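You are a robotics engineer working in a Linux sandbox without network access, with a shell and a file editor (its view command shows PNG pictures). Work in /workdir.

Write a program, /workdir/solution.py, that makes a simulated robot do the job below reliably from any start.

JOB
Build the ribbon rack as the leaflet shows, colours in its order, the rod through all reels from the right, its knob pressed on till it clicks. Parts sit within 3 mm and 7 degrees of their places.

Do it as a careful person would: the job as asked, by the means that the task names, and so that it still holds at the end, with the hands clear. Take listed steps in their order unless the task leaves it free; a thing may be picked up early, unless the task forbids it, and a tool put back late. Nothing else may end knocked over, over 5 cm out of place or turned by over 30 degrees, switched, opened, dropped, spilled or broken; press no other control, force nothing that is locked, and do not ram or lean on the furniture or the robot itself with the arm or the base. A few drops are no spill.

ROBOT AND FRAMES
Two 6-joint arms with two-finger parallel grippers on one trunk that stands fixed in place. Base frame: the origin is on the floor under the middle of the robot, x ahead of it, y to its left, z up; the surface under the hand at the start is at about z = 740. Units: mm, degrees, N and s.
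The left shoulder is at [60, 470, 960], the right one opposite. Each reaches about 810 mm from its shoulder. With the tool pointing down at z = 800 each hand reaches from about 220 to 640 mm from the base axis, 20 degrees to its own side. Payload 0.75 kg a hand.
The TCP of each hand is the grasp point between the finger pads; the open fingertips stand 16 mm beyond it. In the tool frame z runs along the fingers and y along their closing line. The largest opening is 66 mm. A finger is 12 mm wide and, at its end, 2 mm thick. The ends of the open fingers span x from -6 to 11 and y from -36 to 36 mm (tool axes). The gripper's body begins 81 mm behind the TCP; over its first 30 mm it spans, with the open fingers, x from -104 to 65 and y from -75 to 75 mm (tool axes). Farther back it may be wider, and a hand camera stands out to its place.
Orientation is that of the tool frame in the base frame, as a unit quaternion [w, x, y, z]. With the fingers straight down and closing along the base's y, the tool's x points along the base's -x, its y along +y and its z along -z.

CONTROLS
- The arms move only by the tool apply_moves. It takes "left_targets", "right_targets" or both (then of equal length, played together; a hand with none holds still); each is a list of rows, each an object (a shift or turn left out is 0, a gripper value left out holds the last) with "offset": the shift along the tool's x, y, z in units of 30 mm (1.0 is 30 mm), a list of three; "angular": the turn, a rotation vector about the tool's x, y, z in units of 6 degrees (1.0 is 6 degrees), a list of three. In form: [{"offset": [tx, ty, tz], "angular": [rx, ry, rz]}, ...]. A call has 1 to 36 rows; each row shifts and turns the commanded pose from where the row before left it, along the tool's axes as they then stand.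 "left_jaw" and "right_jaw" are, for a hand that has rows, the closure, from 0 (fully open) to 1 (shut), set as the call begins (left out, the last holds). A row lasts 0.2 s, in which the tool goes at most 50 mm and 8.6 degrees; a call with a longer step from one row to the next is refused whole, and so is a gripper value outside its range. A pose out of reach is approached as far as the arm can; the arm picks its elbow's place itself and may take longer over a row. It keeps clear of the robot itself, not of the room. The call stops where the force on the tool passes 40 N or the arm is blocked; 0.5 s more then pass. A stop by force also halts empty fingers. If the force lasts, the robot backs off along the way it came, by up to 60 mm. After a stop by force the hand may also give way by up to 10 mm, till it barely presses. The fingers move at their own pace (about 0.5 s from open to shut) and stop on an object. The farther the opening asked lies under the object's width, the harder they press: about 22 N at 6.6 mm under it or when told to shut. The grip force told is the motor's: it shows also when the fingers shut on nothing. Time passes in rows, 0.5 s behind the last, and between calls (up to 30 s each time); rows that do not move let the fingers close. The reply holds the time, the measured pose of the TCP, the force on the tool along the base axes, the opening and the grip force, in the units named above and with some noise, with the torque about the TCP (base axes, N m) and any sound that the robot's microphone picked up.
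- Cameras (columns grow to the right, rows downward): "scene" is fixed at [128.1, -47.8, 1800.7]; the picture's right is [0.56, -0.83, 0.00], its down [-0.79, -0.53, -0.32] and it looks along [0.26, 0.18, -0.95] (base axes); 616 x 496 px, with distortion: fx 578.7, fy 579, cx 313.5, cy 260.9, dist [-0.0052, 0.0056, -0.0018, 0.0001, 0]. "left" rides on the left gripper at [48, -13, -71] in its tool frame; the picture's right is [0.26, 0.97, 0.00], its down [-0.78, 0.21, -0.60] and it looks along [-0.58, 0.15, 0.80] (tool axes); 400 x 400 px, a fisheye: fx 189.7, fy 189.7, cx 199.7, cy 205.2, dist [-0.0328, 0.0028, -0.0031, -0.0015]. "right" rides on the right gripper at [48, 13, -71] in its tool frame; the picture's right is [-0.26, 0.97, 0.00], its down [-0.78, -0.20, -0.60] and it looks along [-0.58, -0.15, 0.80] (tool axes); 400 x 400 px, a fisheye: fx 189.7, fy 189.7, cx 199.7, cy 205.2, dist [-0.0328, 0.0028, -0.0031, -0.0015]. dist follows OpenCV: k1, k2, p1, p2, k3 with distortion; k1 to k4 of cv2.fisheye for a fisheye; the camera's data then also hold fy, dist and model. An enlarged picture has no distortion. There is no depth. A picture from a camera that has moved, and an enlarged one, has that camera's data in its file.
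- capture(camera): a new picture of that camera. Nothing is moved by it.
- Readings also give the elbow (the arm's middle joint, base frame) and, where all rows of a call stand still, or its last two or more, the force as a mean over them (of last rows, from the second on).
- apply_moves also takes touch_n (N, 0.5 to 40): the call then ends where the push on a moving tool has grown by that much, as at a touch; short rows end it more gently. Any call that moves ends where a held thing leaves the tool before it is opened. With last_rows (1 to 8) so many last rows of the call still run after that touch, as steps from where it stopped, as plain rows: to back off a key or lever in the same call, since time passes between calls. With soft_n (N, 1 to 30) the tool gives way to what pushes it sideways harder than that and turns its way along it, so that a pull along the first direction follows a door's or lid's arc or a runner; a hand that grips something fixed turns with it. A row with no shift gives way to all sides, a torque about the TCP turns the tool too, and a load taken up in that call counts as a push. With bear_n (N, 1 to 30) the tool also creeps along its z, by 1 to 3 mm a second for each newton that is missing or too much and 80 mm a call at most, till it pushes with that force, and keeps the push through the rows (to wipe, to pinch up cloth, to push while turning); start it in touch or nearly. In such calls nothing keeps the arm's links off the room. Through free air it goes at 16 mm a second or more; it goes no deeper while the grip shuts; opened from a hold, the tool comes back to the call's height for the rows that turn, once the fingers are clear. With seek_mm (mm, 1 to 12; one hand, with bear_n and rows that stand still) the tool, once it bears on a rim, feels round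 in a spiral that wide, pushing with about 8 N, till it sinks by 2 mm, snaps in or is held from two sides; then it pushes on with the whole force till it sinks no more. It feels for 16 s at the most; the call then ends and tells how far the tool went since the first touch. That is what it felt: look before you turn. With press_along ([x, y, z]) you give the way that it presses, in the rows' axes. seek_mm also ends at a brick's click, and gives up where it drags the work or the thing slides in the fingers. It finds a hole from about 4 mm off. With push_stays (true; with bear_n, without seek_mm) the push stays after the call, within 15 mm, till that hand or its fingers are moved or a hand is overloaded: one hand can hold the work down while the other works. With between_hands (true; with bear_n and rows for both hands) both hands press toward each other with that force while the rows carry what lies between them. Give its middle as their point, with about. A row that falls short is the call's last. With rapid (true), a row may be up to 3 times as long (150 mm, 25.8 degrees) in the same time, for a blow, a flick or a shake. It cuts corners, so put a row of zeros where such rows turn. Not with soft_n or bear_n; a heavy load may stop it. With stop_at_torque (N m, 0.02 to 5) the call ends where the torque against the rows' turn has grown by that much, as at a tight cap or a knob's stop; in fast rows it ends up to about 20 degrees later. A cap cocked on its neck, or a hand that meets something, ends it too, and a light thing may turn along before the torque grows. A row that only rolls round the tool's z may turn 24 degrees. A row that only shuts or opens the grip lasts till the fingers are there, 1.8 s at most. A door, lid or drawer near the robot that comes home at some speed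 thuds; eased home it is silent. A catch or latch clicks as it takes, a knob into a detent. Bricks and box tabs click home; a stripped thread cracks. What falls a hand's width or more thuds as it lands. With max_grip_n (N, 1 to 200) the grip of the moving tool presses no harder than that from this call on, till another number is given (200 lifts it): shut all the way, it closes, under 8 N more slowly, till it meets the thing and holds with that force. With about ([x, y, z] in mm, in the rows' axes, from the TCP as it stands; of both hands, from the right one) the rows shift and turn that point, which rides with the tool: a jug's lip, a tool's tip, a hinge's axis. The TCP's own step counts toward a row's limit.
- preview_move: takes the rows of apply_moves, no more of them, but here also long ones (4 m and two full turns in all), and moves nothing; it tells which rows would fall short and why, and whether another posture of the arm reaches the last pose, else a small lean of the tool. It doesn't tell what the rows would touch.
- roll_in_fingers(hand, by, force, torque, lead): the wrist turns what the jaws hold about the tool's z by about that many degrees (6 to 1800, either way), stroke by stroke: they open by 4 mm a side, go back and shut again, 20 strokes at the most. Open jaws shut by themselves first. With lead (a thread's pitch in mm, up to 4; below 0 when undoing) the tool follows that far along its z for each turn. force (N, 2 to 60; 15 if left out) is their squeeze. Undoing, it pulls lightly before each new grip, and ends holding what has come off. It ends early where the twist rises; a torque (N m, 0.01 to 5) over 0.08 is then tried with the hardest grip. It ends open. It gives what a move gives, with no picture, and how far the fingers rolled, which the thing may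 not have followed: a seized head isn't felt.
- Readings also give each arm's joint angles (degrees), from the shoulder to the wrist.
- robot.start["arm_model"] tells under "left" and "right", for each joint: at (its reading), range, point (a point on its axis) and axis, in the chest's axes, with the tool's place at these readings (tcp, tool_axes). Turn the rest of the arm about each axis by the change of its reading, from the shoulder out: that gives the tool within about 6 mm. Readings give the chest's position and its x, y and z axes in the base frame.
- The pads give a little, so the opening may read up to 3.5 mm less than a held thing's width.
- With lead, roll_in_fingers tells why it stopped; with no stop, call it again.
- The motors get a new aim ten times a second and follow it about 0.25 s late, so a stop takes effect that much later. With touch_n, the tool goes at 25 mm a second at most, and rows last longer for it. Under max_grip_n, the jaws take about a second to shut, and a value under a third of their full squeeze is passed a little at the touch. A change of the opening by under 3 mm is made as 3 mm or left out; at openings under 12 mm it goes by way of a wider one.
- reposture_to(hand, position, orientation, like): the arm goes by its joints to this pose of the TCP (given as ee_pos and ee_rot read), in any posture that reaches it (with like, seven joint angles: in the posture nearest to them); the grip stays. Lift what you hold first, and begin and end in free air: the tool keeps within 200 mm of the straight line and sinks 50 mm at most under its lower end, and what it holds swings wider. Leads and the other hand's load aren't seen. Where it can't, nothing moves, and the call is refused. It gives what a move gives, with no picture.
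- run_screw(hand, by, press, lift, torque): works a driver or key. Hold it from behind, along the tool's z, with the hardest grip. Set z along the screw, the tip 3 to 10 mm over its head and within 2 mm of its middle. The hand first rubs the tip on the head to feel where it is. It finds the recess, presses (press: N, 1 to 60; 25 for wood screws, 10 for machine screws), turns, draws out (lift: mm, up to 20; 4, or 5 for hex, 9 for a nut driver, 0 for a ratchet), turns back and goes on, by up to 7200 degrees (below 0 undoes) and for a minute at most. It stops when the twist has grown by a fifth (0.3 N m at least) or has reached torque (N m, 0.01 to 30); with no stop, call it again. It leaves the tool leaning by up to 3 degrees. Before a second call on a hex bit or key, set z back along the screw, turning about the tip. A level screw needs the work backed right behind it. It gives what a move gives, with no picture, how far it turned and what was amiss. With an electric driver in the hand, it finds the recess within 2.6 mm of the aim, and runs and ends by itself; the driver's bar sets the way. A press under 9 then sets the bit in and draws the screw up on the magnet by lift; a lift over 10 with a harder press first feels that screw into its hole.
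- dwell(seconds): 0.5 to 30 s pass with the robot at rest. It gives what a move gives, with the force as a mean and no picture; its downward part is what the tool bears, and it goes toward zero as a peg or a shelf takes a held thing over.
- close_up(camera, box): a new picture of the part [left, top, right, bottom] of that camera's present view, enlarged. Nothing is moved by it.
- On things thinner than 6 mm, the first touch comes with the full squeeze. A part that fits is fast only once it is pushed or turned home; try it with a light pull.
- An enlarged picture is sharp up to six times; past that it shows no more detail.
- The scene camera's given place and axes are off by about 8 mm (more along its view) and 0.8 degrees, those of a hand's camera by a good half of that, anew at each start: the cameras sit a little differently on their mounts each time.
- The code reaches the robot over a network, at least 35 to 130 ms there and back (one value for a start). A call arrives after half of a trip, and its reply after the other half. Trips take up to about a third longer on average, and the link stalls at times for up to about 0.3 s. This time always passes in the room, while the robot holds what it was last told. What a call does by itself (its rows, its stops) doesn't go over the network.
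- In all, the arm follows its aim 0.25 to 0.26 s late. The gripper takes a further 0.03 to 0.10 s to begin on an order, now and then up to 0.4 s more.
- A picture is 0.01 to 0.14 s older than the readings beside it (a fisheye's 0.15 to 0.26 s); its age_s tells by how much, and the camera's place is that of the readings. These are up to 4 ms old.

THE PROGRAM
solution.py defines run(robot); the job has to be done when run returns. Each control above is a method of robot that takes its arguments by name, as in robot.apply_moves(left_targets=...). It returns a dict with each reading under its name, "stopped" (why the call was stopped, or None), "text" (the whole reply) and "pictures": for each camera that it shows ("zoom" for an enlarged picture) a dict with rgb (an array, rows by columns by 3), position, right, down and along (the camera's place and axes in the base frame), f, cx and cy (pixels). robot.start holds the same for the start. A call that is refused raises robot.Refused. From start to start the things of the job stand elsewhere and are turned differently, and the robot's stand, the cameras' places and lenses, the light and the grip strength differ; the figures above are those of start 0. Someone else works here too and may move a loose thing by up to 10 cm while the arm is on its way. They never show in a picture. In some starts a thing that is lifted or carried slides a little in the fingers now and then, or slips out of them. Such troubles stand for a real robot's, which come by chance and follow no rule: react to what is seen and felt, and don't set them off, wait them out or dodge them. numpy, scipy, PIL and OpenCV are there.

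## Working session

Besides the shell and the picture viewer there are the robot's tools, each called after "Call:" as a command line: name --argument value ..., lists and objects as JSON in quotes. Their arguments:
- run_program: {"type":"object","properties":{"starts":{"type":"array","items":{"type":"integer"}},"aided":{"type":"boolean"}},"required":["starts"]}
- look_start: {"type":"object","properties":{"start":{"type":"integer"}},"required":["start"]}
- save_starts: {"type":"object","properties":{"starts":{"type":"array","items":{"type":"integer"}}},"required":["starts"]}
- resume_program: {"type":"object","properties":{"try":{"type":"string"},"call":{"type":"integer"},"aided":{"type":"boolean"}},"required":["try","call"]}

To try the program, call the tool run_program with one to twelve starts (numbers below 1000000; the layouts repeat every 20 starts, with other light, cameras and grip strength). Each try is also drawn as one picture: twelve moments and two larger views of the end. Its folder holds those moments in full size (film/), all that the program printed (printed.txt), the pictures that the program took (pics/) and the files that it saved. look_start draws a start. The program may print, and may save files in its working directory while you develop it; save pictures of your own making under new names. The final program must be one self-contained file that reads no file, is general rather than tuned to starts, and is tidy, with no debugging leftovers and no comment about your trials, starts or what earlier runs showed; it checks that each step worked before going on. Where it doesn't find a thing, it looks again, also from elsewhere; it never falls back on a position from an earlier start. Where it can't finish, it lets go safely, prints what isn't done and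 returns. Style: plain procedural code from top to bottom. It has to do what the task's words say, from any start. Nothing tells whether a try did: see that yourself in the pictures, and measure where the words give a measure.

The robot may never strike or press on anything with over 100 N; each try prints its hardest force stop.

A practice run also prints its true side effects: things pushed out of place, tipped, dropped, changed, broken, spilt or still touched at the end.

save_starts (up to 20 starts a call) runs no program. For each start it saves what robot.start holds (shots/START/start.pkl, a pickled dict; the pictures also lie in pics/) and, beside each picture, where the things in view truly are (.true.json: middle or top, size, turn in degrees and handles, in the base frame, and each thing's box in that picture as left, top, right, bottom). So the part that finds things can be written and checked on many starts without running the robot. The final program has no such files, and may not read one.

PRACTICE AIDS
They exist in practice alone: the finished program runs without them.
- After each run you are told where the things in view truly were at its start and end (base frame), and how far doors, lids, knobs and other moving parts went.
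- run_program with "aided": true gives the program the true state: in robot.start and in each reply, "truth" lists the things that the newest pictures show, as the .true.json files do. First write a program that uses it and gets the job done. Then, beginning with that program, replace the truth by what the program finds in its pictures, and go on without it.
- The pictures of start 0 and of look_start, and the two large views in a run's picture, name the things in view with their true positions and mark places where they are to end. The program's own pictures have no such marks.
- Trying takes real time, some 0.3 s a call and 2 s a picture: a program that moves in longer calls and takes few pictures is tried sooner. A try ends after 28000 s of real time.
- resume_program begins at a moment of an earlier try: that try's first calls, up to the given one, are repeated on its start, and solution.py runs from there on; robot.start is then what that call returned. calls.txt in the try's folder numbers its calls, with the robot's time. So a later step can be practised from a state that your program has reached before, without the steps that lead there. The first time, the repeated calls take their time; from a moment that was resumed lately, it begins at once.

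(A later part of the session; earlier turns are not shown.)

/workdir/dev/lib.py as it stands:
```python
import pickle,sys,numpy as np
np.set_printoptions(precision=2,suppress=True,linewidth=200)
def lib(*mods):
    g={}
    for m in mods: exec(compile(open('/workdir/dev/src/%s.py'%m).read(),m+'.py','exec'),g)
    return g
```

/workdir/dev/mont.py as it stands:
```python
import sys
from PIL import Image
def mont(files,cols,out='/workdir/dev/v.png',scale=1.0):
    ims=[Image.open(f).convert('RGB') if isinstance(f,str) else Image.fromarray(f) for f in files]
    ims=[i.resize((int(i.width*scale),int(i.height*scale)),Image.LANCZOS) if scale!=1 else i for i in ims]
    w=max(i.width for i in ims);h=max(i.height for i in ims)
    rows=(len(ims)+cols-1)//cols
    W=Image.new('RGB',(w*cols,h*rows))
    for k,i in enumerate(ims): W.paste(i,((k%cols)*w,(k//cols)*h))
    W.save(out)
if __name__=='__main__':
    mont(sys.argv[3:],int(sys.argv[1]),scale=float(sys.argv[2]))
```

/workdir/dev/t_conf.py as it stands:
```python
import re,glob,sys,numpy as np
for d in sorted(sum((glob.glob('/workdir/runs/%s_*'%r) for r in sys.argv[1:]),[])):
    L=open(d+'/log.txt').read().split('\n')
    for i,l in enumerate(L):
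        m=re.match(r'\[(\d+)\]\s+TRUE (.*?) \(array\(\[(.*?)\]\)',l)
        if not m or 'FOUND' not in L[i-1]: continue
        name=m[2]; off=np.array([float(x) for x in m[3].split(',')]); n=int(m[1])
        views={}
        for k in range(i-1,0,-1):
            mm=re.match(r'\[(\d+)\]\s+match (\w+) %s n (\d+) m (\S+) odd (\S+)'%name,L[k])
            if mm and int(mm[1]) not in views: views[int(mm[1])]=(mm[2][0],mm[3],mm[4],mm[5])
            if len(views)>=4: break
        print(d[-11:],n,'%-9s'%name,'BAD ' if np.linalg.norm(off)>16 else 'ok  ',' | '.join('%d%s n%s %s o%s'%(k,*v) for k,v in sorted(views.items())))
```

```bash
cd /workdir/dev; python3 t_conf.py 028 | awk '{print}' | grep -v "start55" | cut -c1-140 | awk '/BAD/ || / 0\.[0-5][0-9] o[^|]*(\| [^|]*)?$/'; python3 t_ref.py 029_start79:240 029_start57:254 029_start73:163 029_start57:72 2>&1 | tail -5; grep -h "FIND" ../runs/029_start79/log.txt ../runs/029_start57/log.txt ../runs/029_start73/log.txt | grep "end\|divider" | tr '\n' ' '
```

```text
028_start42 87 end 1     ok   81s n217 0.57 o11.8 | 82s n214 0.58 o0.7 | 84r n229 0.50 o15.2 | 86r n225 0.44 o16.4
028_start42 442 rod       ok   436s n222 0.73 o6.3 | 437s n222 0.72 o1.2 | 439r n200 0.59 o6.1 | 441r n183 0.37 o8.3
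028_start42 460 rod       BAD  454s n182 0.72 o3.4 | 455s n183 0.69 o0.8 | 457r n178 0.67 o33.3 | 459r n190 0.68 o6.8
028_start43 324 divider 1 BAD  316l n43 0.61 o2.2 | 318l n100 0.45 o4.9 | 320l n68 0.25 o6.8 | 323l n84 0.62 o19.3
028_start43 337 divider 1 BAD  329s n72 0.60 o0.5 | 330s n187 0.47 o1.8 | 332l n36 0.47 o24.2 | 336l n72 0.56 o3.3
028_start43 503 divider 1 BAD  495r n169 0.64 o0.0 | 498r n190 0.29 o6.0 | 500r n196 0.55 o55.8 | 502r n193 0.52 o53.9
028_start43 540 divider 1 BAD  534r n181 0.78 o8.9 | 535r n182 0.75 o0.6 | 537r n173 0.57 o28.3 | 539r n177 0.62 o21.6
028_start43 578 divider 1 BAD  571r n175 0.65 o5.5 | 572r n174 0.65 o0.3 | 575r n194 0.52 o26.8 | 577r n196 0.53 o70.2
028_start43 591 divider 1 BAD  583s n76 0.58 o0.5 | 584s n80 0.55 o0.2 | 586l n66 0.47 o21.4 | 590l n69 0.53 o2.9
028_start43 1025 bar       ok   1017l n127 0.72 o3.5 | 1020l n281 0.44 o46.0 | 1022l n278 0.54 o3.0 | 1024l n273 0.41 o6.9
028_start46 744 bar       ok   738s n312 0.78 o0.8 | 739s n312 0.78 o1.7 | 741r n303 0.81 o6.3 | 743r n303 0.59 o7.3
028_start49 535 knob      ok   529s n100 0.61 o3.1 | 530s n100 0.60 o2.1 | 532l n92 0.59 o7.1 | 534l n92 0.65 o2.8
028_start52 489 rod       BAD  483s n219 0.63 o1.1 | 484s n220 0.60 o0.8 | 486r n210 0.63 o14.7 | 488r n208 0.65 o9.1
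028_start57 76 end 1     ok   70s n319 0.69 o2.1 | 71s n309 0.70 o0.0 | 73l n316 0.66 o6.1 | 75l n300 0.58 o11.1
028_start57 116 end 0     ok   110s n303 0.65 o42.5 | 111s n303 0.65 o1.0 | 113l n292 0.65 o6.9 | 115l n268 0.59 o10.4
028_start57 560 divider 3 ok   554l n177 0.64 o1.9 | 555l n177 0.64 o0.1 | 557l n178 0.64 o2.9 | 559l n179 0.49 o11.1
028_start57 790 knob      ok   783s n93 0.68 o0.9 | 784s n93 0.68 o0.8 | 787l n91 0.68 o1.2 | 789l n105 0.55 o2.1
Traceback (most recent call last):
  File "/workdir/dev/t_ref.py", line 20, in <module>
    log=open(d+'/log.txt').read(); name=re.search(r'\[%d\] FIND (.*)'%n,log)[1]
                                        ~~~~~~~~~~~~~~~~~~~~~~~~~~~~~~~~~~~~^^^
TypeError: 'NoneType' object is not subscriptable
[126] FIND divider 1 [160] FIND divider 1 [240] FIND divider 2 [252] FIND divider 2 [262] FIND divider 2 [274] FIND divider 2 [287] FIND divider 2 [308] FIND divider 2 [333] FIND divider 2 [354] FIND divider 2 [73] FIND end 1 [125] FIND end 1 [189] FIND end 0 [254] FIND divider 0 [281] FIND divider 0 [309] FIND divider 0 [337] FIND divider 0 [355] FIND divider 0 [470] FIND divider 0 [496] FIND divider 0 [524] FIND divider 0 [163] FIND divider 3 [180] FIND divider 3 [198] FIND divider 3 
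```

```bash
cd /workdir/dev; wc -l src/*.py; cat src/find.py
```

```text
   202 src/belief.py
   190 src/debug.py
   379 src/find.py
   173 src/fit.py
   122 src/geo.py
   228 src/grip.py
   139 src/handle.py
    75 src/main.py
   216 src/move.py
   176 src/parts.py
    87 src/room.py
   110 src/shape.py
   136 src/site.py
   368 src/steps.py
    23 src/truth.py
    75 src/x3.py
    71 src/x4.py
    16 src/x5.py
    23 src/x6.py
    24 src/x7.py
    13 src/x8.py
    12 src/x9.py
    67 src/x_collect.py
    57 src/x_collect2.py
    26 src/x_head.py
  3008 total


# ---------------------------------------------------------------- finding things
# A colour is its brightness and its two colour differences, each against the table's, and how far
# its brightness may stray.

COLOURS = {"pink": (0.08, 0.35, 0.06, 0.35), "wood": (-0.05, 0.21, 0.3, 0.6), "gold": (-0.2, 0.22, 0.42, 0.4),
           "brown": (-0.55, 0.31, 0.25, 0.3), "black": (-0.85, 0.02, 0, 0.35), "white": (0.3, 0.015, 0.04, 0.17),
           "grey": (0, 0, 0, 0.3), "red": (-0.4, 1.1, 0.3, 0.4), "yellow": (-0.05, 0.19, 0.77, 0.4),
           "green": (-0.34, -0.54, 0.11, 0.4), "blue": (-0.34, -0.33, -0.5, 0.4), "purple": (-0.23, 0.39, -0.31, 0.4)}
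RIBBONS = ["red", "yellow", "green", "blue", "purple"]
COLOURS_OF = {"leaflet": ["white"], "base": ["pink"], "knob": ["black"], "bar": ["brown"], "rod": ["gold"], "reel": RIBBONS}
BACKGROUND = np.array([(x, y, TABLE) for x in range(550, 900, 10) for y in range(-300, 400, 10)])
STABLE = {"end": [shift(), turn(EY, 90), turn(EY, -90), turn(EX, 90), turn(EX, -90), turn(EX, 180)],
          "divider": [shift(), turn(EY, 90), turn(EX, 90)], "reel": [shift(), turn(EY, 90)],
          "knob": [turn(EY, 90), turn(EY, -90), shift()], "rod": [turn(EY, -2.6)]}
HALF_TURNS = {"end": (EX, EY, EZ), "divider": (EX,), "knob": (EY,), "rod": (EZ,)}


def stable_lies(kind, step):
    """The ways in which a thing can lie on a level surface, with its middle at the origin."""
    yaws = np.arange(-130, -50, step) if kind == "leaflet" else np.arange(0, 360, step)
    return [turn(EZ, yaw) @ lie @ pose(-BODIES[kind]["centre"]) for lie in STABLE.get(kind, [shift()]) for yaw in yaws]


def tumbled_lies(kind):
    """The ways in which a fallen part can lean on other things."""
    most, step = (20, 8) if kind in ("rod", "bar") else (81, 18)
    return [turn(EZ, yaw) @ turn(EY, pitch) @ turn(EX, roll) @ pose(-BODIES[kind]["centre"])
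            for pitch in np.arange(-most if kind in ("end", "knob", "rod") else 0, most + 1, step)
            for yaw in np.arange(0, 360, step / np.cos(np.radians(pitch)))
            for roll in (np.arange(0, 360, step) if kind in ("end", "divider") else [0])]


def against_table(view, back):
    """A picture's colours, taken against the table's."""
    pixels = project(view, apply(back, WORKTOP[::7]))
    inside = in_picture(view, pixels)
    seen = sample(view["layers"], pixels[None])[0, inside if inside.any() else ~inside]
    return view["layers"] - np.median(seen[seen[:, 0] >= np.percentile(seen[:, 0], 40)], axis=0)


def likeness(layers, colours):
    """How much each pixel looks like one of the colours, from 0 to 1."""
    misfits = []
    for light, a, b, stray in (COLOURS[colour] for colour in colours):
        hue = 0.06 + 0.25 * np.hypot(a, b)
        misfits.append(np.sum(((layers - [light, a, b]) / [stray, hue, hue]) ** 2, axis=-1))
    return cv2.GaussianBlur((1 / (1 + np.min(misfits, axis=0) ** 2)).astype(np.float32), (0, 0), 1)


def relief(w):
    """How high the known things stand over each spot of the worktop."""
    top = np.zeros(len(WORKTOP))
    for name in set(w["things"]) - {held(w, hand) for hand in SIDE}:
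        back = inv(where(w, name))
        for planes, _, _ in shape_of(name)["solids"]:
            rate = planes[:, :3] @ back[:3, 2]
            rate[np.abs(rate) < 1e-6] = 1e-6
            levels = -(apply(back, WORKTOP) @ planes[:, :3].T + planes[:, 3]) / rate
            high, low = levels[:, rate > 0].min(axis=1), levels[:, rate < 0].max(axis=1)
            top = np.where(high > low, np.maximum(top, high), top)
    return top.reshape(WORKTOP_CELLS)


def map_at(chart, points):
    """The values that a map of the worktop has under some points."""
    cells = np.rint((points[..., :2] - WORKTOP[0, :2]) / 5).astype(int)
    return chart[np.clip(cells[..., 0], 0, chart.shape[0] - 1), np.clip(cells[..., 1], 0, chart.shape[1] - 1)]


def uncovered(view, back, bodies):
    """Which pixels show none of the bodies."""
    clear = np.ones(view["light"].shape, np.float32)
    for body, T in bodies:
        seen = apply(back @ T, body["skin"])
        seen = seen[seen[:, 2] > 0.3 * np.linalg.norm(seen, axis=1)]
        if len(seen) > 2:
            cv2.fillConvexPoly(clear, cv2.convexHull(project(view, seen).astype(np.int32)), 0)
    return clear


def unknown_edges(w, camera, view):
    """The edges in a picture that no known thing accounts for."""
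    back, known = inv(where(w, camera + " camera")), np.zeros((8,) + view["light"].shape, np.uint8)
    for name in w["things"]:
        T = back @ where(w, name)
        points, tangents, _ = visible_edges(view, shape_of(name), T, screens(w, camera, name))
        pixels, normals, _ = linearise(view, T, points, tangents)
        for k in (-1, 0, 1):
            known[(direction_bins(normals) + k) % 8, *np.rint(pixels[:, ::-1].T).astype(int)] = 1
    return edge_maps(view, 5, [1 - cv2.dilate(layer, np.ones((5, 5), np.uint8)) for layer in known])


def cut_like(old, view):
    """An older picture of a fixed camera, cut like a new one."""
    scale = view["f"] / old["f"]
    M = np.array([[scale, 0, view["cx"] - scale * old["cx"]], [0, scale, view["cy"] - scale * old["cy"]]])
    return prepare(dict(view, rgb=cv2.warpAffine(old["rgb"], M, view["light"].shape[::-1], borderMode=cv2.BORDER_REPLICATE)))


def clues_to(w, camera, view, name, colours):
    """Maps of a wide picture: where it has a thing's colours, and edges, that are new or not accounted for."""
    back = inv(where(w, camera + " camera"))
    layers, compared = against_table(view, back), camera == "scene" and "overview" in w
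    hands = [load_of(w, hand, where(w, hand))[:len(FINGERS) if hand == camera else None] for hand in SIDE]
    clear = uncovered(view, back, standing(w, ("base", "leaflet")[:1 + compared]) + hands[0] + hands[1])
    shade, edges = likeness(layers, colours), unknown_edges(w, camera, view)
    if "table" in w:
        spots = WORKTOP[w["table"].ravel() > 0]
        over = np.vstack([spots, spots[spots[:, 0] > spots[:, 0].min() + 120] + 80 * EZ])
        shade *= 1 - 0.8 * uncovered(view, back, [({"skin": over}, shift())])
    if compared:
        old, elsewhere = cut_like(w["overview"], view), uncovered(view, back, [(body_of(name), w["surveyed"][name])])
        change = np.linalg.norm(layers - against_table(old, back), axis=2)
        shade *= 1 - elsewhere * np.clip(1 - change / 0.15, 0, 0.85)
        edges = np.maximum(edges - elsewhere * edge_maps(old, 5), 0)
    return {"view": view, "back": back, "filling": shade * (0.35 + 0.65 * clear), "around": shade * clear, "edges": edges}


def probes(view, shape, T, count=48):
    """Points on the edges that a shape at T shows (with their directions in the picture), just inside
    its outline, and just outside."""
    eye = inv(T)[:3, 3]
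    points, tangents, _ = outline(shape, eye)
    some = np.random.default_rng(0).permutation(len(points))[:8 * count]
    some = some[~hidden(points[some], eye, shape["solids"])]
    points, tangents = points[some], tangents[some]
    aside = np.cross(points - eye, tangents)
    aside *= np.resize([1, -1, 1.7, -1.7, 2.6, -2.6], len(aside))[:, None] / (np.linalg.norm(aside, axis=1, keepdims=True) + 1e-9)
    inner, outer = points + 3.5 * aside, points + 5.5 * aside
    inner = inner[hidden(2 * inner - eye, eye, shape["solids"], 0)]
    outer = outer[~hidden(2 * outer - eye, eye, shape["solids"], 4)]
    normals = linearise(view, T, points[:count], tangents[:count])[1]
    return points[:count], direction_bins(normals), inner[:count], outer[:count]


def mean_under(view, seen, image, *layer):
    """The mean of an image under each row of points (camera frame)."""
    pixels = project(view, seen)
    inside = in_picture(view, pixels, 0)
    columns, rows = np.rint(np.moveaxis(pixels, 2, 0) * inside).astype(int)
    return (image[(*layer, rows, columns)] * inside).sum(axis=1) / np.maximum(inside.sum(axis=1), 0.7 * seen.shape[1] + 1)


def rating(clues, shape, lie, places):
    """How well a shape, in a lie at each of some neighbouring places, covers its colour and lies on edges."""
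    view, back = clues["view"], clues["back"]
    T = back @ pose(places.mean(axis=0)) @ lie
    on, bins, inner, outer = probes(view, shape, T)
    on, inner, outer = (apply(back, places)[:, None] + apply(lie, p) @ back[:3, :3].T for p in (on, inner, outer))
    sizes = np.ptp(shape["corners"], axis=0)
    faces = sizes.prod() / sizes
    shown = np.abs(unit(inv(T)[:3, 3] - shape["corners"].mean(axis=0))) @ faces / np.linalg.norm(faces)
    colour = mean_under(view, inner, clues["filling"]) - 0.8 * mean_under(view, outer, clues["around"])
    return np.sqrt(shown) * colour * (0.2 + mean_under(view, on, clues["edges"], bins))


def colour_over(clues, spots, rise, image):
    return mean_under(clues["view"], apply(clues["back"], spots + np.outer(rise, EZ))[:, None], image)


def likely_poses(clues, heights, shape, skin, lies, spots):
    """The poses, each a lie set down over a spot, that rate best, with their ratings."""
    rise = -apply(lies[0], skin)[:, 2].min() + map_at(heights, spots)
    spots = spots[colour_over(clues, spots, rise, cv2.dilate(cv2.blur(clues["filling"], (5, 5)), np.ones((9, 9)))) > 0.12]
    found, tiles = [], (spots[:, :2] - spots[:, :2].min(axis=0, initial=1e3)) // 200 @ [1, 10]
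    for tile in np.unique(tiles):
        for lie in lies:
            places, feet = spots[tiles == tile], apply(lie, skin)
            places[:, 2] += (map_at(heights, places[:, None] + feet) - feet[:, 2]).max(axis=1)
            scores = rating(clues, shape, lie, places)
            found += [(scores[k], pose(places[k]) @ lie) for k in np.argsort(-scores)[:2]]
    return found


def blotches(clues, heights, size, places):
    """The spots round some places, and round the three others that have most of the colour sought."""
    pixels = int(0.8 * size * clues["view"]["f"] / abs(inv(clues["back"])[2, 3] - TABLE))
    strength = colour_over(clues, WORKTOP, heights.ravel() + 10, cv2.blur(clues["filling"], (pixels, pixels)))
    for k in range(len(places) + 3):
        far = np.linalg.norm((WORKTOP - (places[k] if k < len(places) else WORKTOP[np.argmax(strength)]))[:, :2], axis=1)
        strength[far < 1.2 * size] = 0
        yield WORKTOP[far < 0.8 * size]


def unsteady(heights, body, T):
    """How far the middle of a body lies beyond all the points that bear it, and how deep it lies in things (mm)."""
    points = apply(T, body["skin"])
    over, under = (points[:, 2] - TABLE - map_at(grow(heights, np.ones((3, 3))), points) for grow in (cv2.dilate, cv2.erode))
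    beyond = (points[over < 5] - apply(T, body["centre"]))[:, :2] @ ring(0, 0, 0, 1, 16)[:, 1:].T
    return max(0, beyond.min(axis=0, initial=30).max()) + np.clip(-under.min() - 5, 0, 30)


def best_pose(w, camera, view, name, parent, options, shape=None, aside=np.inf, doubt=lambda T: 0):
    """Tries a thing in several poses, each with its spread, and keeps the one that the picture shows best.
    Returns its lead over the worst."""
    merits = []
    for T, spread in options:
        hang(w, name, parent, T, spread)
        fit = match(w, camera, view, name, shape, aside)
        merits.append(fit["match"] - 0.003 * np.linalg.slogdet(spread)[1] - doubt(where(w, camera + " camera") @ fit["pose"])
                      if fit else -1)
    hang(w, name, parent, *options[int(np.argmax(merits))])
    return np.ptp(merits)


def guesses(clues, heights, name, shape, hints):
    """Lists of poses to try a thing in, each with its spread: one list for each place, the likeliest first.
    Hints are the poses that it has had; a part that has them may also have tumbled."""
    kind, body = kind_of(name), body_of(name)
    size, loose = np.clip(np.linalg.norm(body["half"]), 33, 150), name in SEAT
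    step, ground = 650 / size, BACKGROUND if kind == "leaflet" else WORKTOP
    skin = np.unique(np.vstack([shape["corners"], body["skin"][::5]]).round(1), axis=0) if loose else body["skin"][:8]
    options = [(score + 0.03, T, True) for score, T in likely_poses(clues, heights, shape, skin, stable_lies(kind, step), ground)]
    best = [apply(T, body["centre"]) for _, T, _ in sorted(options, key=lambda option: option[0])[-1:]]
    for spots in blotches(clues, heights, size, best) if hints else ():
        options += [(score * (1 - 0.004 * (apply(T, body["centre"])[2] - TABLE)), T, False)
                    for score, T in likely_poses(clues, heights, shape, skin, tumbled_lies(kind), spots)]
    options += [(0.11 + abs(rating(clues, shape, T, np.zeros((1, 3)))[0]), T, False) for T in hints]
    options = sorted((option for option in options if option[0] > 0.1), key=lambda option: -option[0])
    flip = pose(body["centre"]) @ turn(EZ, 180) @ pose(-body["centre"])
    while options:
        middles = np.array([apply(clues["back"] @ T, body["centre"]) for _, T, _ in options])
        here, tries = np.linalg.norm(np.cross(middles, unit(middles[0])), axis=1) < max(40, 0.6 * size), []
        for (_, T, stable), near in zip(options, here):
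            if near and len(tries) < (20 if loose else 8) and all(np.abs(apply(T - U, skin)).max() > max(9, 0.2 * size) for U, _ in tries):
                level = stable and name != "leaflet" and (over_table([(body, T)]) < 1 or name == "bar")
                tries += [(U, upright_spread(U, 60, *((0.3, 0.1) if level else (6, 1 if stable else 7)), 0.6 * step, body["centre"]))
                          for U in (T, T @ flip)[:1 if loose or name == "leaflet" else 2]]
        yield tries
        options = [option for option, near in zip(options, here) if not near]


def sightings(w, camera, name, shape, colours, hints):
    """Seeks a thing in a wide picture and checks the likeliest places in enlarged ones. Pauses at each that shows it."""
    view = snap(w, camera, np.vstack([WORKTOP, BACKGROUND + 250 * EZ if name == "leaflet" else WORKTOP + 60 * EZ]), 0)
    for other in ("stand", "base", "rest"):
        if other in w["things"]:
            observe(w, camera, view, other, 0.45)
    clues, heights, margin = clues_to(w, camera, view, name, colours), relief(w), 0.02 if camera == "scene" else 0.1

    def doubt(T):
        return 0.006 * unsteady(heights, body_of(name), T) - 0.3 * rating(clues, shape, T, np.zeros((1, 3)))[0] if name in SEAT else 0

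    for _, tries in zip(range(6), guesses(clues, heights, name, shape, hints)):
        zoom = snap(w, camera, np.vstack([apply(T, shape["corners"]) for T, _ in tries]), margin)
        best_pose(w, camera, zoom, name, None, tries, shape, 8, doubt)
        if observe(w, camera, zoom, name, 0.45, shape, 8) and not any(
                np.linalg.norm(middle_of(w, other) - middle_of(w, name)) < 8 for other in w["things"] if other != name):
            if observe(w, camera, snap(w, camera, apply(where(w, name), shape["corners"]), margin), name, 0.45, shape):
                yield
        forget(w, name)


def cameras(w, name):
    """The scene camera, and then the free hands' cameras as they are taken over the table, first to where a thing was."""
    near = np.array([*middle_of(w, name)[:2], TABLE] if name in w["value"] else [370, 0, TABLE])
    stand_clear(w)
    yield "scene"
    points = [np.array([x, y, TABLE]) for x in (290, 430, 570) for y in (-330, -110, 110, 330)]
    for point in [near] + sorted(points, key=lambda point: np.linalg.norm(point - near)):
        hand = "left" if point[1] > -20 else "right"
        if not held(w, hand) and viewpoints(w, hand, point, 210):
            park(w, other_hand(hand))
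            watch(w, hand, point, [1 if name == "leaflet" else 0.2, 0, -1], distances=(210,))
            yield hand


def lookalikes(w, name):
    """A part's pose, and the half turns of it that have much the same outline, each with its spread."""
    centre, spread = body_of(name)["centre"], w["cov"][np.ix_(w["rows"][name], w["rows"][name])]
    turns = [shift()] + [pose(centre) @ turn(axis, 180) @ pose(-centre) for axis in HALF_TURNS.get(kind_of(name), ())]
    return [(where(w, name) @ S, seen_from(S) @ spread @ seen_from(S).T + spread_of([3, 1, 1], 1)) for S in turns]


def confirm(w, name):
    """Looks at a fallen part from up to three sides. Tells whether it is there in two pictures."""
    point = middle_of(w, name)
    hand = max(SIDE, key=lambda hand: len(viewpoints(w, hand, point, 170)) * (not held(w, hand)))
    ready(w, hand)
    around = [other for other in ("stand", "base", "cradle", "rest") if np.linalg.norm(middle_of(w, other) - point) < 170]
    seen = []
    for yaw in yaw_of(where(w, name)) + np.array([45, 225, 135]):
        if seen.count(True) < 2 and seen.count(False) < 2:
            watch(w, hand, point, tool_turn(yaw, 38)[:3, 2])
            view, back = snap(w, hand, corners_of(w, name), 0.25), inv(where(w, name))
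            for other in around:
                observe(w, hand, view, other)
            best_pose(w, hand, view, name, None, lookalikes(w, name), doubt=lambda T: 0.01 * np.linalg.norm(six(back @ T)[3:]))
            seen.append(observe(w, hand, view, name))
    return seen.count(True) == 2


def find(w, name):
    """Looks for a thing, with all that stands on it, until a camera shows it."""
    load = [other for other in w["parent"] if w["parent"][other] == name]
    shape = joined([(shape_of(name), np.zeros(3))] + [(shape_of(other), w["value"][other][:3, 3]) for other in load])
    colours = [c for other in [name] + load for c in w["colour"].get(other) or COLOURS_OF.get(kind_of(other), ["wood"])]
    hints = [where(w, name), w["surveyed"][name], where(w, "base") @ SEAT[name]] if name in SEAT and "surveyed" in w else []
    forget(w, name)
    for camera in cameras(w, name):
        for _ in sightings(w, camera, name, shape, colours, hints):
            if not hints or confirm(w, name):
                w["things"] += load
                return
            stand_clear(w)
    raise Trouble("no camera shows the " + name)


def views_of(w, name):
    """Enlarged pictures of a thing and of what stands on it, from one camera after another."""
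    for camera in cameras(w, name):
        points = np.vstack([corners_of(w, other) for other in w["things"] if name in (other, w["parent"][other])])
        view = snap(w, camera, points, 0.02 if camera == "scene" else 0.1)
        if observe(w, camera, view, name):
            yield camera, view
    raise Trouble("no camera shows the %s well enough" % name)


def ribbons_on(w, name, patches):
    """The ribbon colour of each of five patches of points on a thing. Four of them have to show."""
    for camera, view in views_of(w, name):
        pixels = project(view, apply(between(w, camera + " camera", name), patches))
        hues = sample(view["layers"], pixels)[..., 1:] * in_picture(view, pixels)[..., None]
        fits = np.array([np.mean(hues @ unit(COLOURS[colour][1:3]) > 0.85 * np.linalg.norm(hues, axis=2) + 0.02, axis=1)
                         for colour in RIBBONS]).T
        order = linear_sum_assignment(-fits)[1]
        if np.sum(fits[np.arange(5), order] > 0.2) >= 4:
            return [RIBBONS[k] for k in order]


def tell_ends(w, spread):
    """Finds which way round each end is in the stand."""
    unsure = ["end 0", "end 1"]
    for camera, view in views_of(w, "stand"):
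        for name in list(unsure):
            lead = best_pose(w, camera, view, name, "stand", [(w["value"][name] @ F, spread) for F in FLIPS])
            if lead > 0.04 and observe(w, camera, view, name, 0.4):
                unsure.remove(name)
        if not unsure:
            return


def map_table(w):
    """Maps how far each spot lies inside what is surely table: what looks like it, and what lies between the things."""
    view, back = w["overview"], inv(where(w, "scene camera"))
    bare = mean_under(view, apply(back, WORKTOP)[:, None], likeness(against_table(view, back), ["grey"])) > 0.3
    fence = ConvexHull(np.vstack([corners_of(w, name)[:, :2] for name in w["things"]])).equations
    table = bare | ((WORKTOP[:, :2] @ fence[:, :2].T + fence[:, 2]).max(axis=1) < 0)
    table = cv2.morphologyEx(table.reshape(WORKTOP_CELLS).astype(np.uint8), cv2.MORPH_CLOSE, np.ones((5, 5), np.uint8))
    w["table"] = 5 * cv2.distanceTransform(np.pad(table, 1), cv2.DIST_L2, 3)[1:-1, 1:-1]


def survey(w):
    """Finds all the things, and reads the order of the colours from the leaflet's view from above."""
    w["things"] = []
    find(w, "leaflet")
    stripes = [[on_leaflet(66 + 18.4 * k + dx, up) for dx in (-2, 0, 2) for up in range(40, 62, 3)] for k in range(5)]
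    order = ribbons_on(w, "leaflet", stripes)
    in_slot, on_rails = spread_of([0.3, 0.7, 0.1], [0.1, 0.4, 0.3]), spread_of([1.5, 0.4, 0.3], [0.01, 0.5, 1])
    for name, x in zip(("end 0", "divider 3", "divider 2", "divider 1", "divider 0", "end 1"), range(-100, 101, 40)):
        believe(w, name, shift(x, 0, 6), in_slot, "stand")
    places = [shift(x, 0, 38) for x in range(-108, 109, 54)]
    for name, T in zip(REELS, places):
        believe(w, name, T, on_rails, "cradle")
    believe(w, "rod", shift(70, 30, 20), spread_of([3, 2, 0.3], [0.01, 0.2, 1.5]), "rest")
    for name in ("base", "stand", "cradle", "rest", "bar", "knob"):
        find(w, name)
    tell_ends(w, in_slot)
    bands = [apply(T, ring(0, 0, 0, 27.5, 48)[6:19]) for T in places]
    for colour, T in zip(ribbons_on(w, "cradle", bands), places):
        hang(w, REELS[order.index(colour)], "cradle", T, on_rails)
    w["colour"] = {name: [colour] for name, colour in zip(REELS, order)}
    observe(w, *next(views_of(w, "rest")), "rod")
    stand_clear(w)
    w["overview"] = snap(w, "scene", np.vstack([WORKTOP, WORKTOP + 60 * EZ]), 0)
    w["surveyed"] = {name: where(w, name) for name in w["things"]}
    map_table(w)
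```

```bash
cd /workdir/dev; cat src/handle.py src/main.py
```

```text
# ---------------------------------------------------------------- shifting loose parts about

GRIPS = {"end": [grip_at((0, 0, 66), 90, tilt) for tilt in (22, 28, 34, 16, 40, 46, 51)],
         "divider": [grip_at((0, 0, 62), 90, tilt) for tilt in (22, 28, 34, 16, 40, 46)],
         "reel": [grip_at((0, 0, 1), 0, tilt) for tilt in (8, 14, 0, -8)],
         "reel 0": [grip_at((3, 0, 1), 0, tilt) for tilt in (-5, 0, 5, 10)],
         "reel 4": [grip_at((-3, 0, 1), 0, tilt) for tilt in (15, 20, 10)],
         "rod": [grip_at((9, 0, 0), 180, tilt) for tilt in (25, 15, 35)],
         "knob": [turn(EY, -90) @ grip_at((0, 0, 2), 0, tilt) for tilt in (42, 38, 34, 55, 62)],
         "bar": [grip_at((0, 0, 2.5), 0, tilt) for tilt in (15, 25, 5, 35)]}


def fitting_grips(w, name):
    """The hand that fits a part, and the grips that it can do that with, the best first.
    A plate is left to the right hand only where the left one is cramped at its slot."""
    grips, seat = GRIPS.get(name) or GRIPS[kind_of(name)], where(w, "base") @ SEAT[name]
    if kind_of(name) in EDGEWISE:
        return max(SIDE, key=lambda hand: min(5, max(leeway(hand, seat @ grip) for grip in grips))), grips
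    return "right" if name in ("rod", "bar") else "left", grips


def any_grips(kind):
    """All the ways to hold a part: plates by the rim, or edgewise with the fingertips level with their far face."""
    if kind in EDGEWISE:
        centre, half = BODIES[kind]["centre"], BODIES[kind]["half"]
        rim = [shift(*centre + (half - 14) * turn(EX, a)[:3, 2]) @ turn(EX, a) @ grip_at((0, 0, 0), yaw, 0)
               for a in range(0, 360, 15) for yaw in (90, -90)]
        y, z = (-42.25, 72.3) if kind == "end" else (0, 44)
        return rim + [grip_at((side * (half[0] - 7.4 * np.cos(np.radians(tilt - 45))), y, z), 90 - 90 * way * side, way * tilt)
                      for tilt in (45, 52, 38, 70, 90) for side in (1, -1) for way in (1, -1)]
    tilts = sorted(np.arange(-180, 180, 7.5) if kind in ("reel", "knob") else (-30, -10, 10, 30), key=lambda tilt: abs(tilt - 15))
    return [grip_at((x, 0, 0), yaw, tilt) @ shift(z=-2.5 * (kind == "bar"))
            for x in {"rod": (-45, 9, -80, -120), "bar": (0, 35, 70)}.get(kind, [0]) for tilt in tilts for yaw in (0, 180)]


def open_spots(w, name, others):
    """Spots of the table, and how good each is for a part: roomy, in easy reach and near."""
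    spots = WORKTOP[np.all(WORKTOP[:, :2] % 20 == 0, axis=1) & (map_at(w["table"], WORKTOP) > 20)]
    reach = ARM_REACH - np.min([np.linalg.norm(spots + HAND * EZ - shoulder, axis=1) for shoulder in SHOULDER.values()], axis=0)
    room = np.array([gap([(BODIES["knob"], pose(spot))], others, 70) for spot in spots])
    return spots, np.minimum(room, np.maximum(2 * reach, reach)) - 0.06 * np.linalg.norm(spots - middle_of(w, name), axis=1)


def free_places(w, name, others):
    """Poses in which a part can lie on the best spots of the table."""
    spots, merits = open_spots(w, name, others)
    body, spots, places = body_of(name), spots[np.argsort(-merits)], []
    for _ in range(14):
        for spot in spots[:1]:
            places += [raised(pose(spot) @ lie, -apply(lie, body["skin"])[:, 2].min()) for lie in stable_lies(kind_of(name), 30)]
            spots = spots[np.linalg.norm(spots - spot, axis=1) > 65]
    return [T for T in places if map_at(w["table"], apply(T, body["skin"])).min() > 0 and gap([(body, T)], others, 15) > 12]


def plan_shift(w, name, others, handy):
    """The first of the fewest moves, each a grip and a place, after which a part lies handy."""
    holder, places = w["parent"][name], free_places(w, name, others)
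    holds = [(hand, grip) for grip in any_grips(kind_of(name)) for hand in SIDE if held(w, hand) in (None, name)]
    if holder in SIDE:
        queue = [(holder, inv(w["value"][name]), None, None)]
    else:
        around = standing(w, (name,))
        options = [(*easiest(hand, name, where(w, name), grip, around), hand, grip) for hand, grip in holds]
        queue = [(hand, grip, twin, None) for score, twin, hand, grip in sorted(options, key=lambda o: -round(o[0] / 3)) if score > 0]
    for hand, grip, twin, first in queue:
        width = span(name, grip)[1]
        reached = [ease(hand, T @ grip, width, others) > 12 for T in places]
        for T in (T for T, ok in zip(places, reached) if ok):
            move_on = first or (hand, grip, twin, T)
            if handy(T):
                return move_on
            usable = [ease(h, T @ g, span(name, g)[1], others) > 12 for h, g in holds]
            queue += [(*hold, None, move_on) for hold, ok in zip(holds, usable) if ok]
            holds = [hold for hold, ok in zip(holds, usable) if not ok]
        places = [T for T, ok in zip(places, reached) if not ok]
    if holder in SIDE:
        raise Trouble("there is no place to put the %s down" % name)
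    return None


def plan_drag(w, name, others):
    """A hand, its pose with the closed fingertips on top of a part, and the best free way from there."""
    body, T, middle = body_of(name), where(w, name), middle_of(w, name)
    rates = body["planes"][:, :3] @ T[2, :3]
    top = middle + EZ * np.min(-(body["planes"] @ [*body["centre"], 1])[rates > 0.01] / rates[rates > 0.01])
    spots, merits = open_spots(w, name, others)
    ways = [(merit + 4 * min(gap([(body, pose(share * way + 4 * EZ) @ T)], others, 0) for share in np.linspace(0.2, 1, 5)), way)
            for way, merit in zip((spots - middle) * [1, 1, 0], merits) if 30 < np.linalg.norm(way) < 260]
    touches = [shift(*top + 5.2 * np.sin(np.radians(tilt)) * EZ) @ tool_turn(yaw, tilt) @ shift(-PINCH[0], 0, -16)
               for tilt in (0, 20, 35, 48, 60) for yaw in range(-180, 180, 20)]
    around = standing(w, (name,))
    touches = [(hand, U) for U in touches for hand in SIDE if not held(w, hand) and ease(hand, U, 0, around) > 12]
    for _, way in sorted(ways, key=lambda option: -option[0]):
        for hand, U in touches:
            if min(ease(hand, pose(share * way) @ U, 0, around) for share in (0.3, 0.6, 1)) > 8:
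                return hand, U, way
    raise lost(w, name)


def drag(w, name, others):
    """Draws a part that no hand can grip towards open table. It has to be looked for afterwards."""
    hand, touch, way = plan_drag(w, name, others)
    touch = inv(where(w, name)) @ touch
    ready(w, hand)
    travel(w, hand, above(where(w, name) @ touch, 45), 30)
    expect(w, hand, corners_of(w, name), [name], 0.2)
    move(w, hand, [raised(where(w, name) @ touch, 12)], 40, 0)
    settle(w, hand, raised(where(w, name) @ touch, 12), shift(), (2, 2, 3), degrees=3)
    pressed, trouble = raised(where(w, name) @ touch, -7), lost(w, name)
    move(w, hand, [pressed, pose(way) @ pressed], 30)
    raise trouble


def put_down(w, hand, T):
    name = held(w, hand)
    travel(w, hand, raised(carrying(w, hand, T), 25))
    check_grip(w, hand)
    see_held(w, hand, snap(w, hand, corners_of(w, name), 0.1), name)
    move(w, hand, [raised(carrying(w, hand, T), 7)], 30)
    settle(w, hand, raised(carrying(w, hand, T), 7), shift(), (4, 4, 3), degrees=1)
    move(w, hand, [raised(carrying(w, hand, T), -1.5)], 20)
    release(w, hand, T)
    move(w, hand, [above(where(w, hand), 45)])
    expect(w, hand, corners_of(w, name), [name], 0.15)


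def shift_part(w, name, taken=()):
    """Puts a part down elsewhere or another way up, or drags it, on its way to lying handy for the hand that fits it."""
    fitter, grips = fitting_grips(w, name)
    others = standing(w, (name,)) + list(taken)
    plan = plan_shift(w, name, others, lambda T: any(easiest(fitter, name, T, grip, others)[0] > 15 for grip in grips))
    hand, grip, twin, T = plan or drag(w, name, others)
    if held(w, hand) != name:
        ready(w, hand)
        grasp(w, hand, name, grip, (1.5, 0.8, 0.8), twin)
        move(w, hand, [raised(where(w, hand), 30)], 40)
    put_down(w, hand, T)


# ---------------------------------------------------------------- the job

def back_off(w, hand):
    """Frees a hand from whatever it was doing when a step failed."""
    anchor(w, hand)
    check_grip(w, hand)
    name = held(w, hand)
    if name == "base":
        release(w, hand, where(w, name))
        lost(w, name)
    elif name == "rod" and threaded(w):
        if rod_tip(w)[0] > -88:
            pull_rod(w)
        else:
            leave_rod(w)
    elif name == "knob" and np.linalg.norm((between(w, "base", name) - SEAT[name])[:3, 3]) < 20:
        move(w, hand, [carrying(w, hand, where(w, name) @ shift(-22))], 20)
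    if where(w, hand)[2, 3] < TABLE + 140:
        goal = drawn_in(hand, above(where(w, hand), 50))
        move(w, hand, [goal if room_at(hand, goal) > 0 else lifted(hand, where(w, hand), 50)], 40,
             None if held(w, hand) else opening(w, hand) + 10)


def regroup(w):
    """Backs both hands off and finds what is lost. A base that is still empty may be put right again."""
    for hand in SIDE:
        back_off(w, hand)
    while w["lost"]:
        find(w, w["lost"][0])
        w["lost"].pop(0)
    if "table" in w and "base" not in w["parent"].values():
        lay_base(w)


def lay_aside(w, hand):
    if held(w, hand):
        put_down(w, hand, plan_shift(w, held(w, hand), standing(w), lambda T: True)[3])


STEPS = ([("finding the parts", survey), ("laying the base", lay_base)]
         + [("setting in the " + name, seat_plate, name) for name in ("end 1", "end 0", *("divider %d" % k for k in range(4)))]
         + [("setting in the " + name, seat_reel, name) for name in REELS]
         + [("threading the rod", thread_rod, "rod"), ("pressing the knob on", press_knob, "knob"),
            ("centring the rod", centre_rod), ("laying the bar", lay_bar, "bar"), ("taking the hands away", stand_clear)])


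def carry_out(w, what, step, *names):
    """Does a step, and begins it again after a trouble. Tells whether it got done."""
    for attempt in range(10):
        try:
            if attempt or not w["aim"]:
                regroup(w)
            step(w, *names)
            return True
        except (Trouble, w["robot"].Refused) as trouble:
            print("Trouble while %s: %s" % (what, trouble))
    return False


def run(robot):
    w, steps = new_world(robot), list(STEPS)
    while steps and carry_out(w, *steps[0]):
        steps.pop(0)
    if not steps:
        print("The rack is built.")
        return
    for hand in SIDE:
        for action in (back_off, lay_aside, park):
            try:
                action(w, hand)
            except (Trouble, robot.Refused) as trouble:
                print("Trouble while letting go:", trouble)
    print("Not done: " + ", ".join(step[0] for step in steps) + ".")
```

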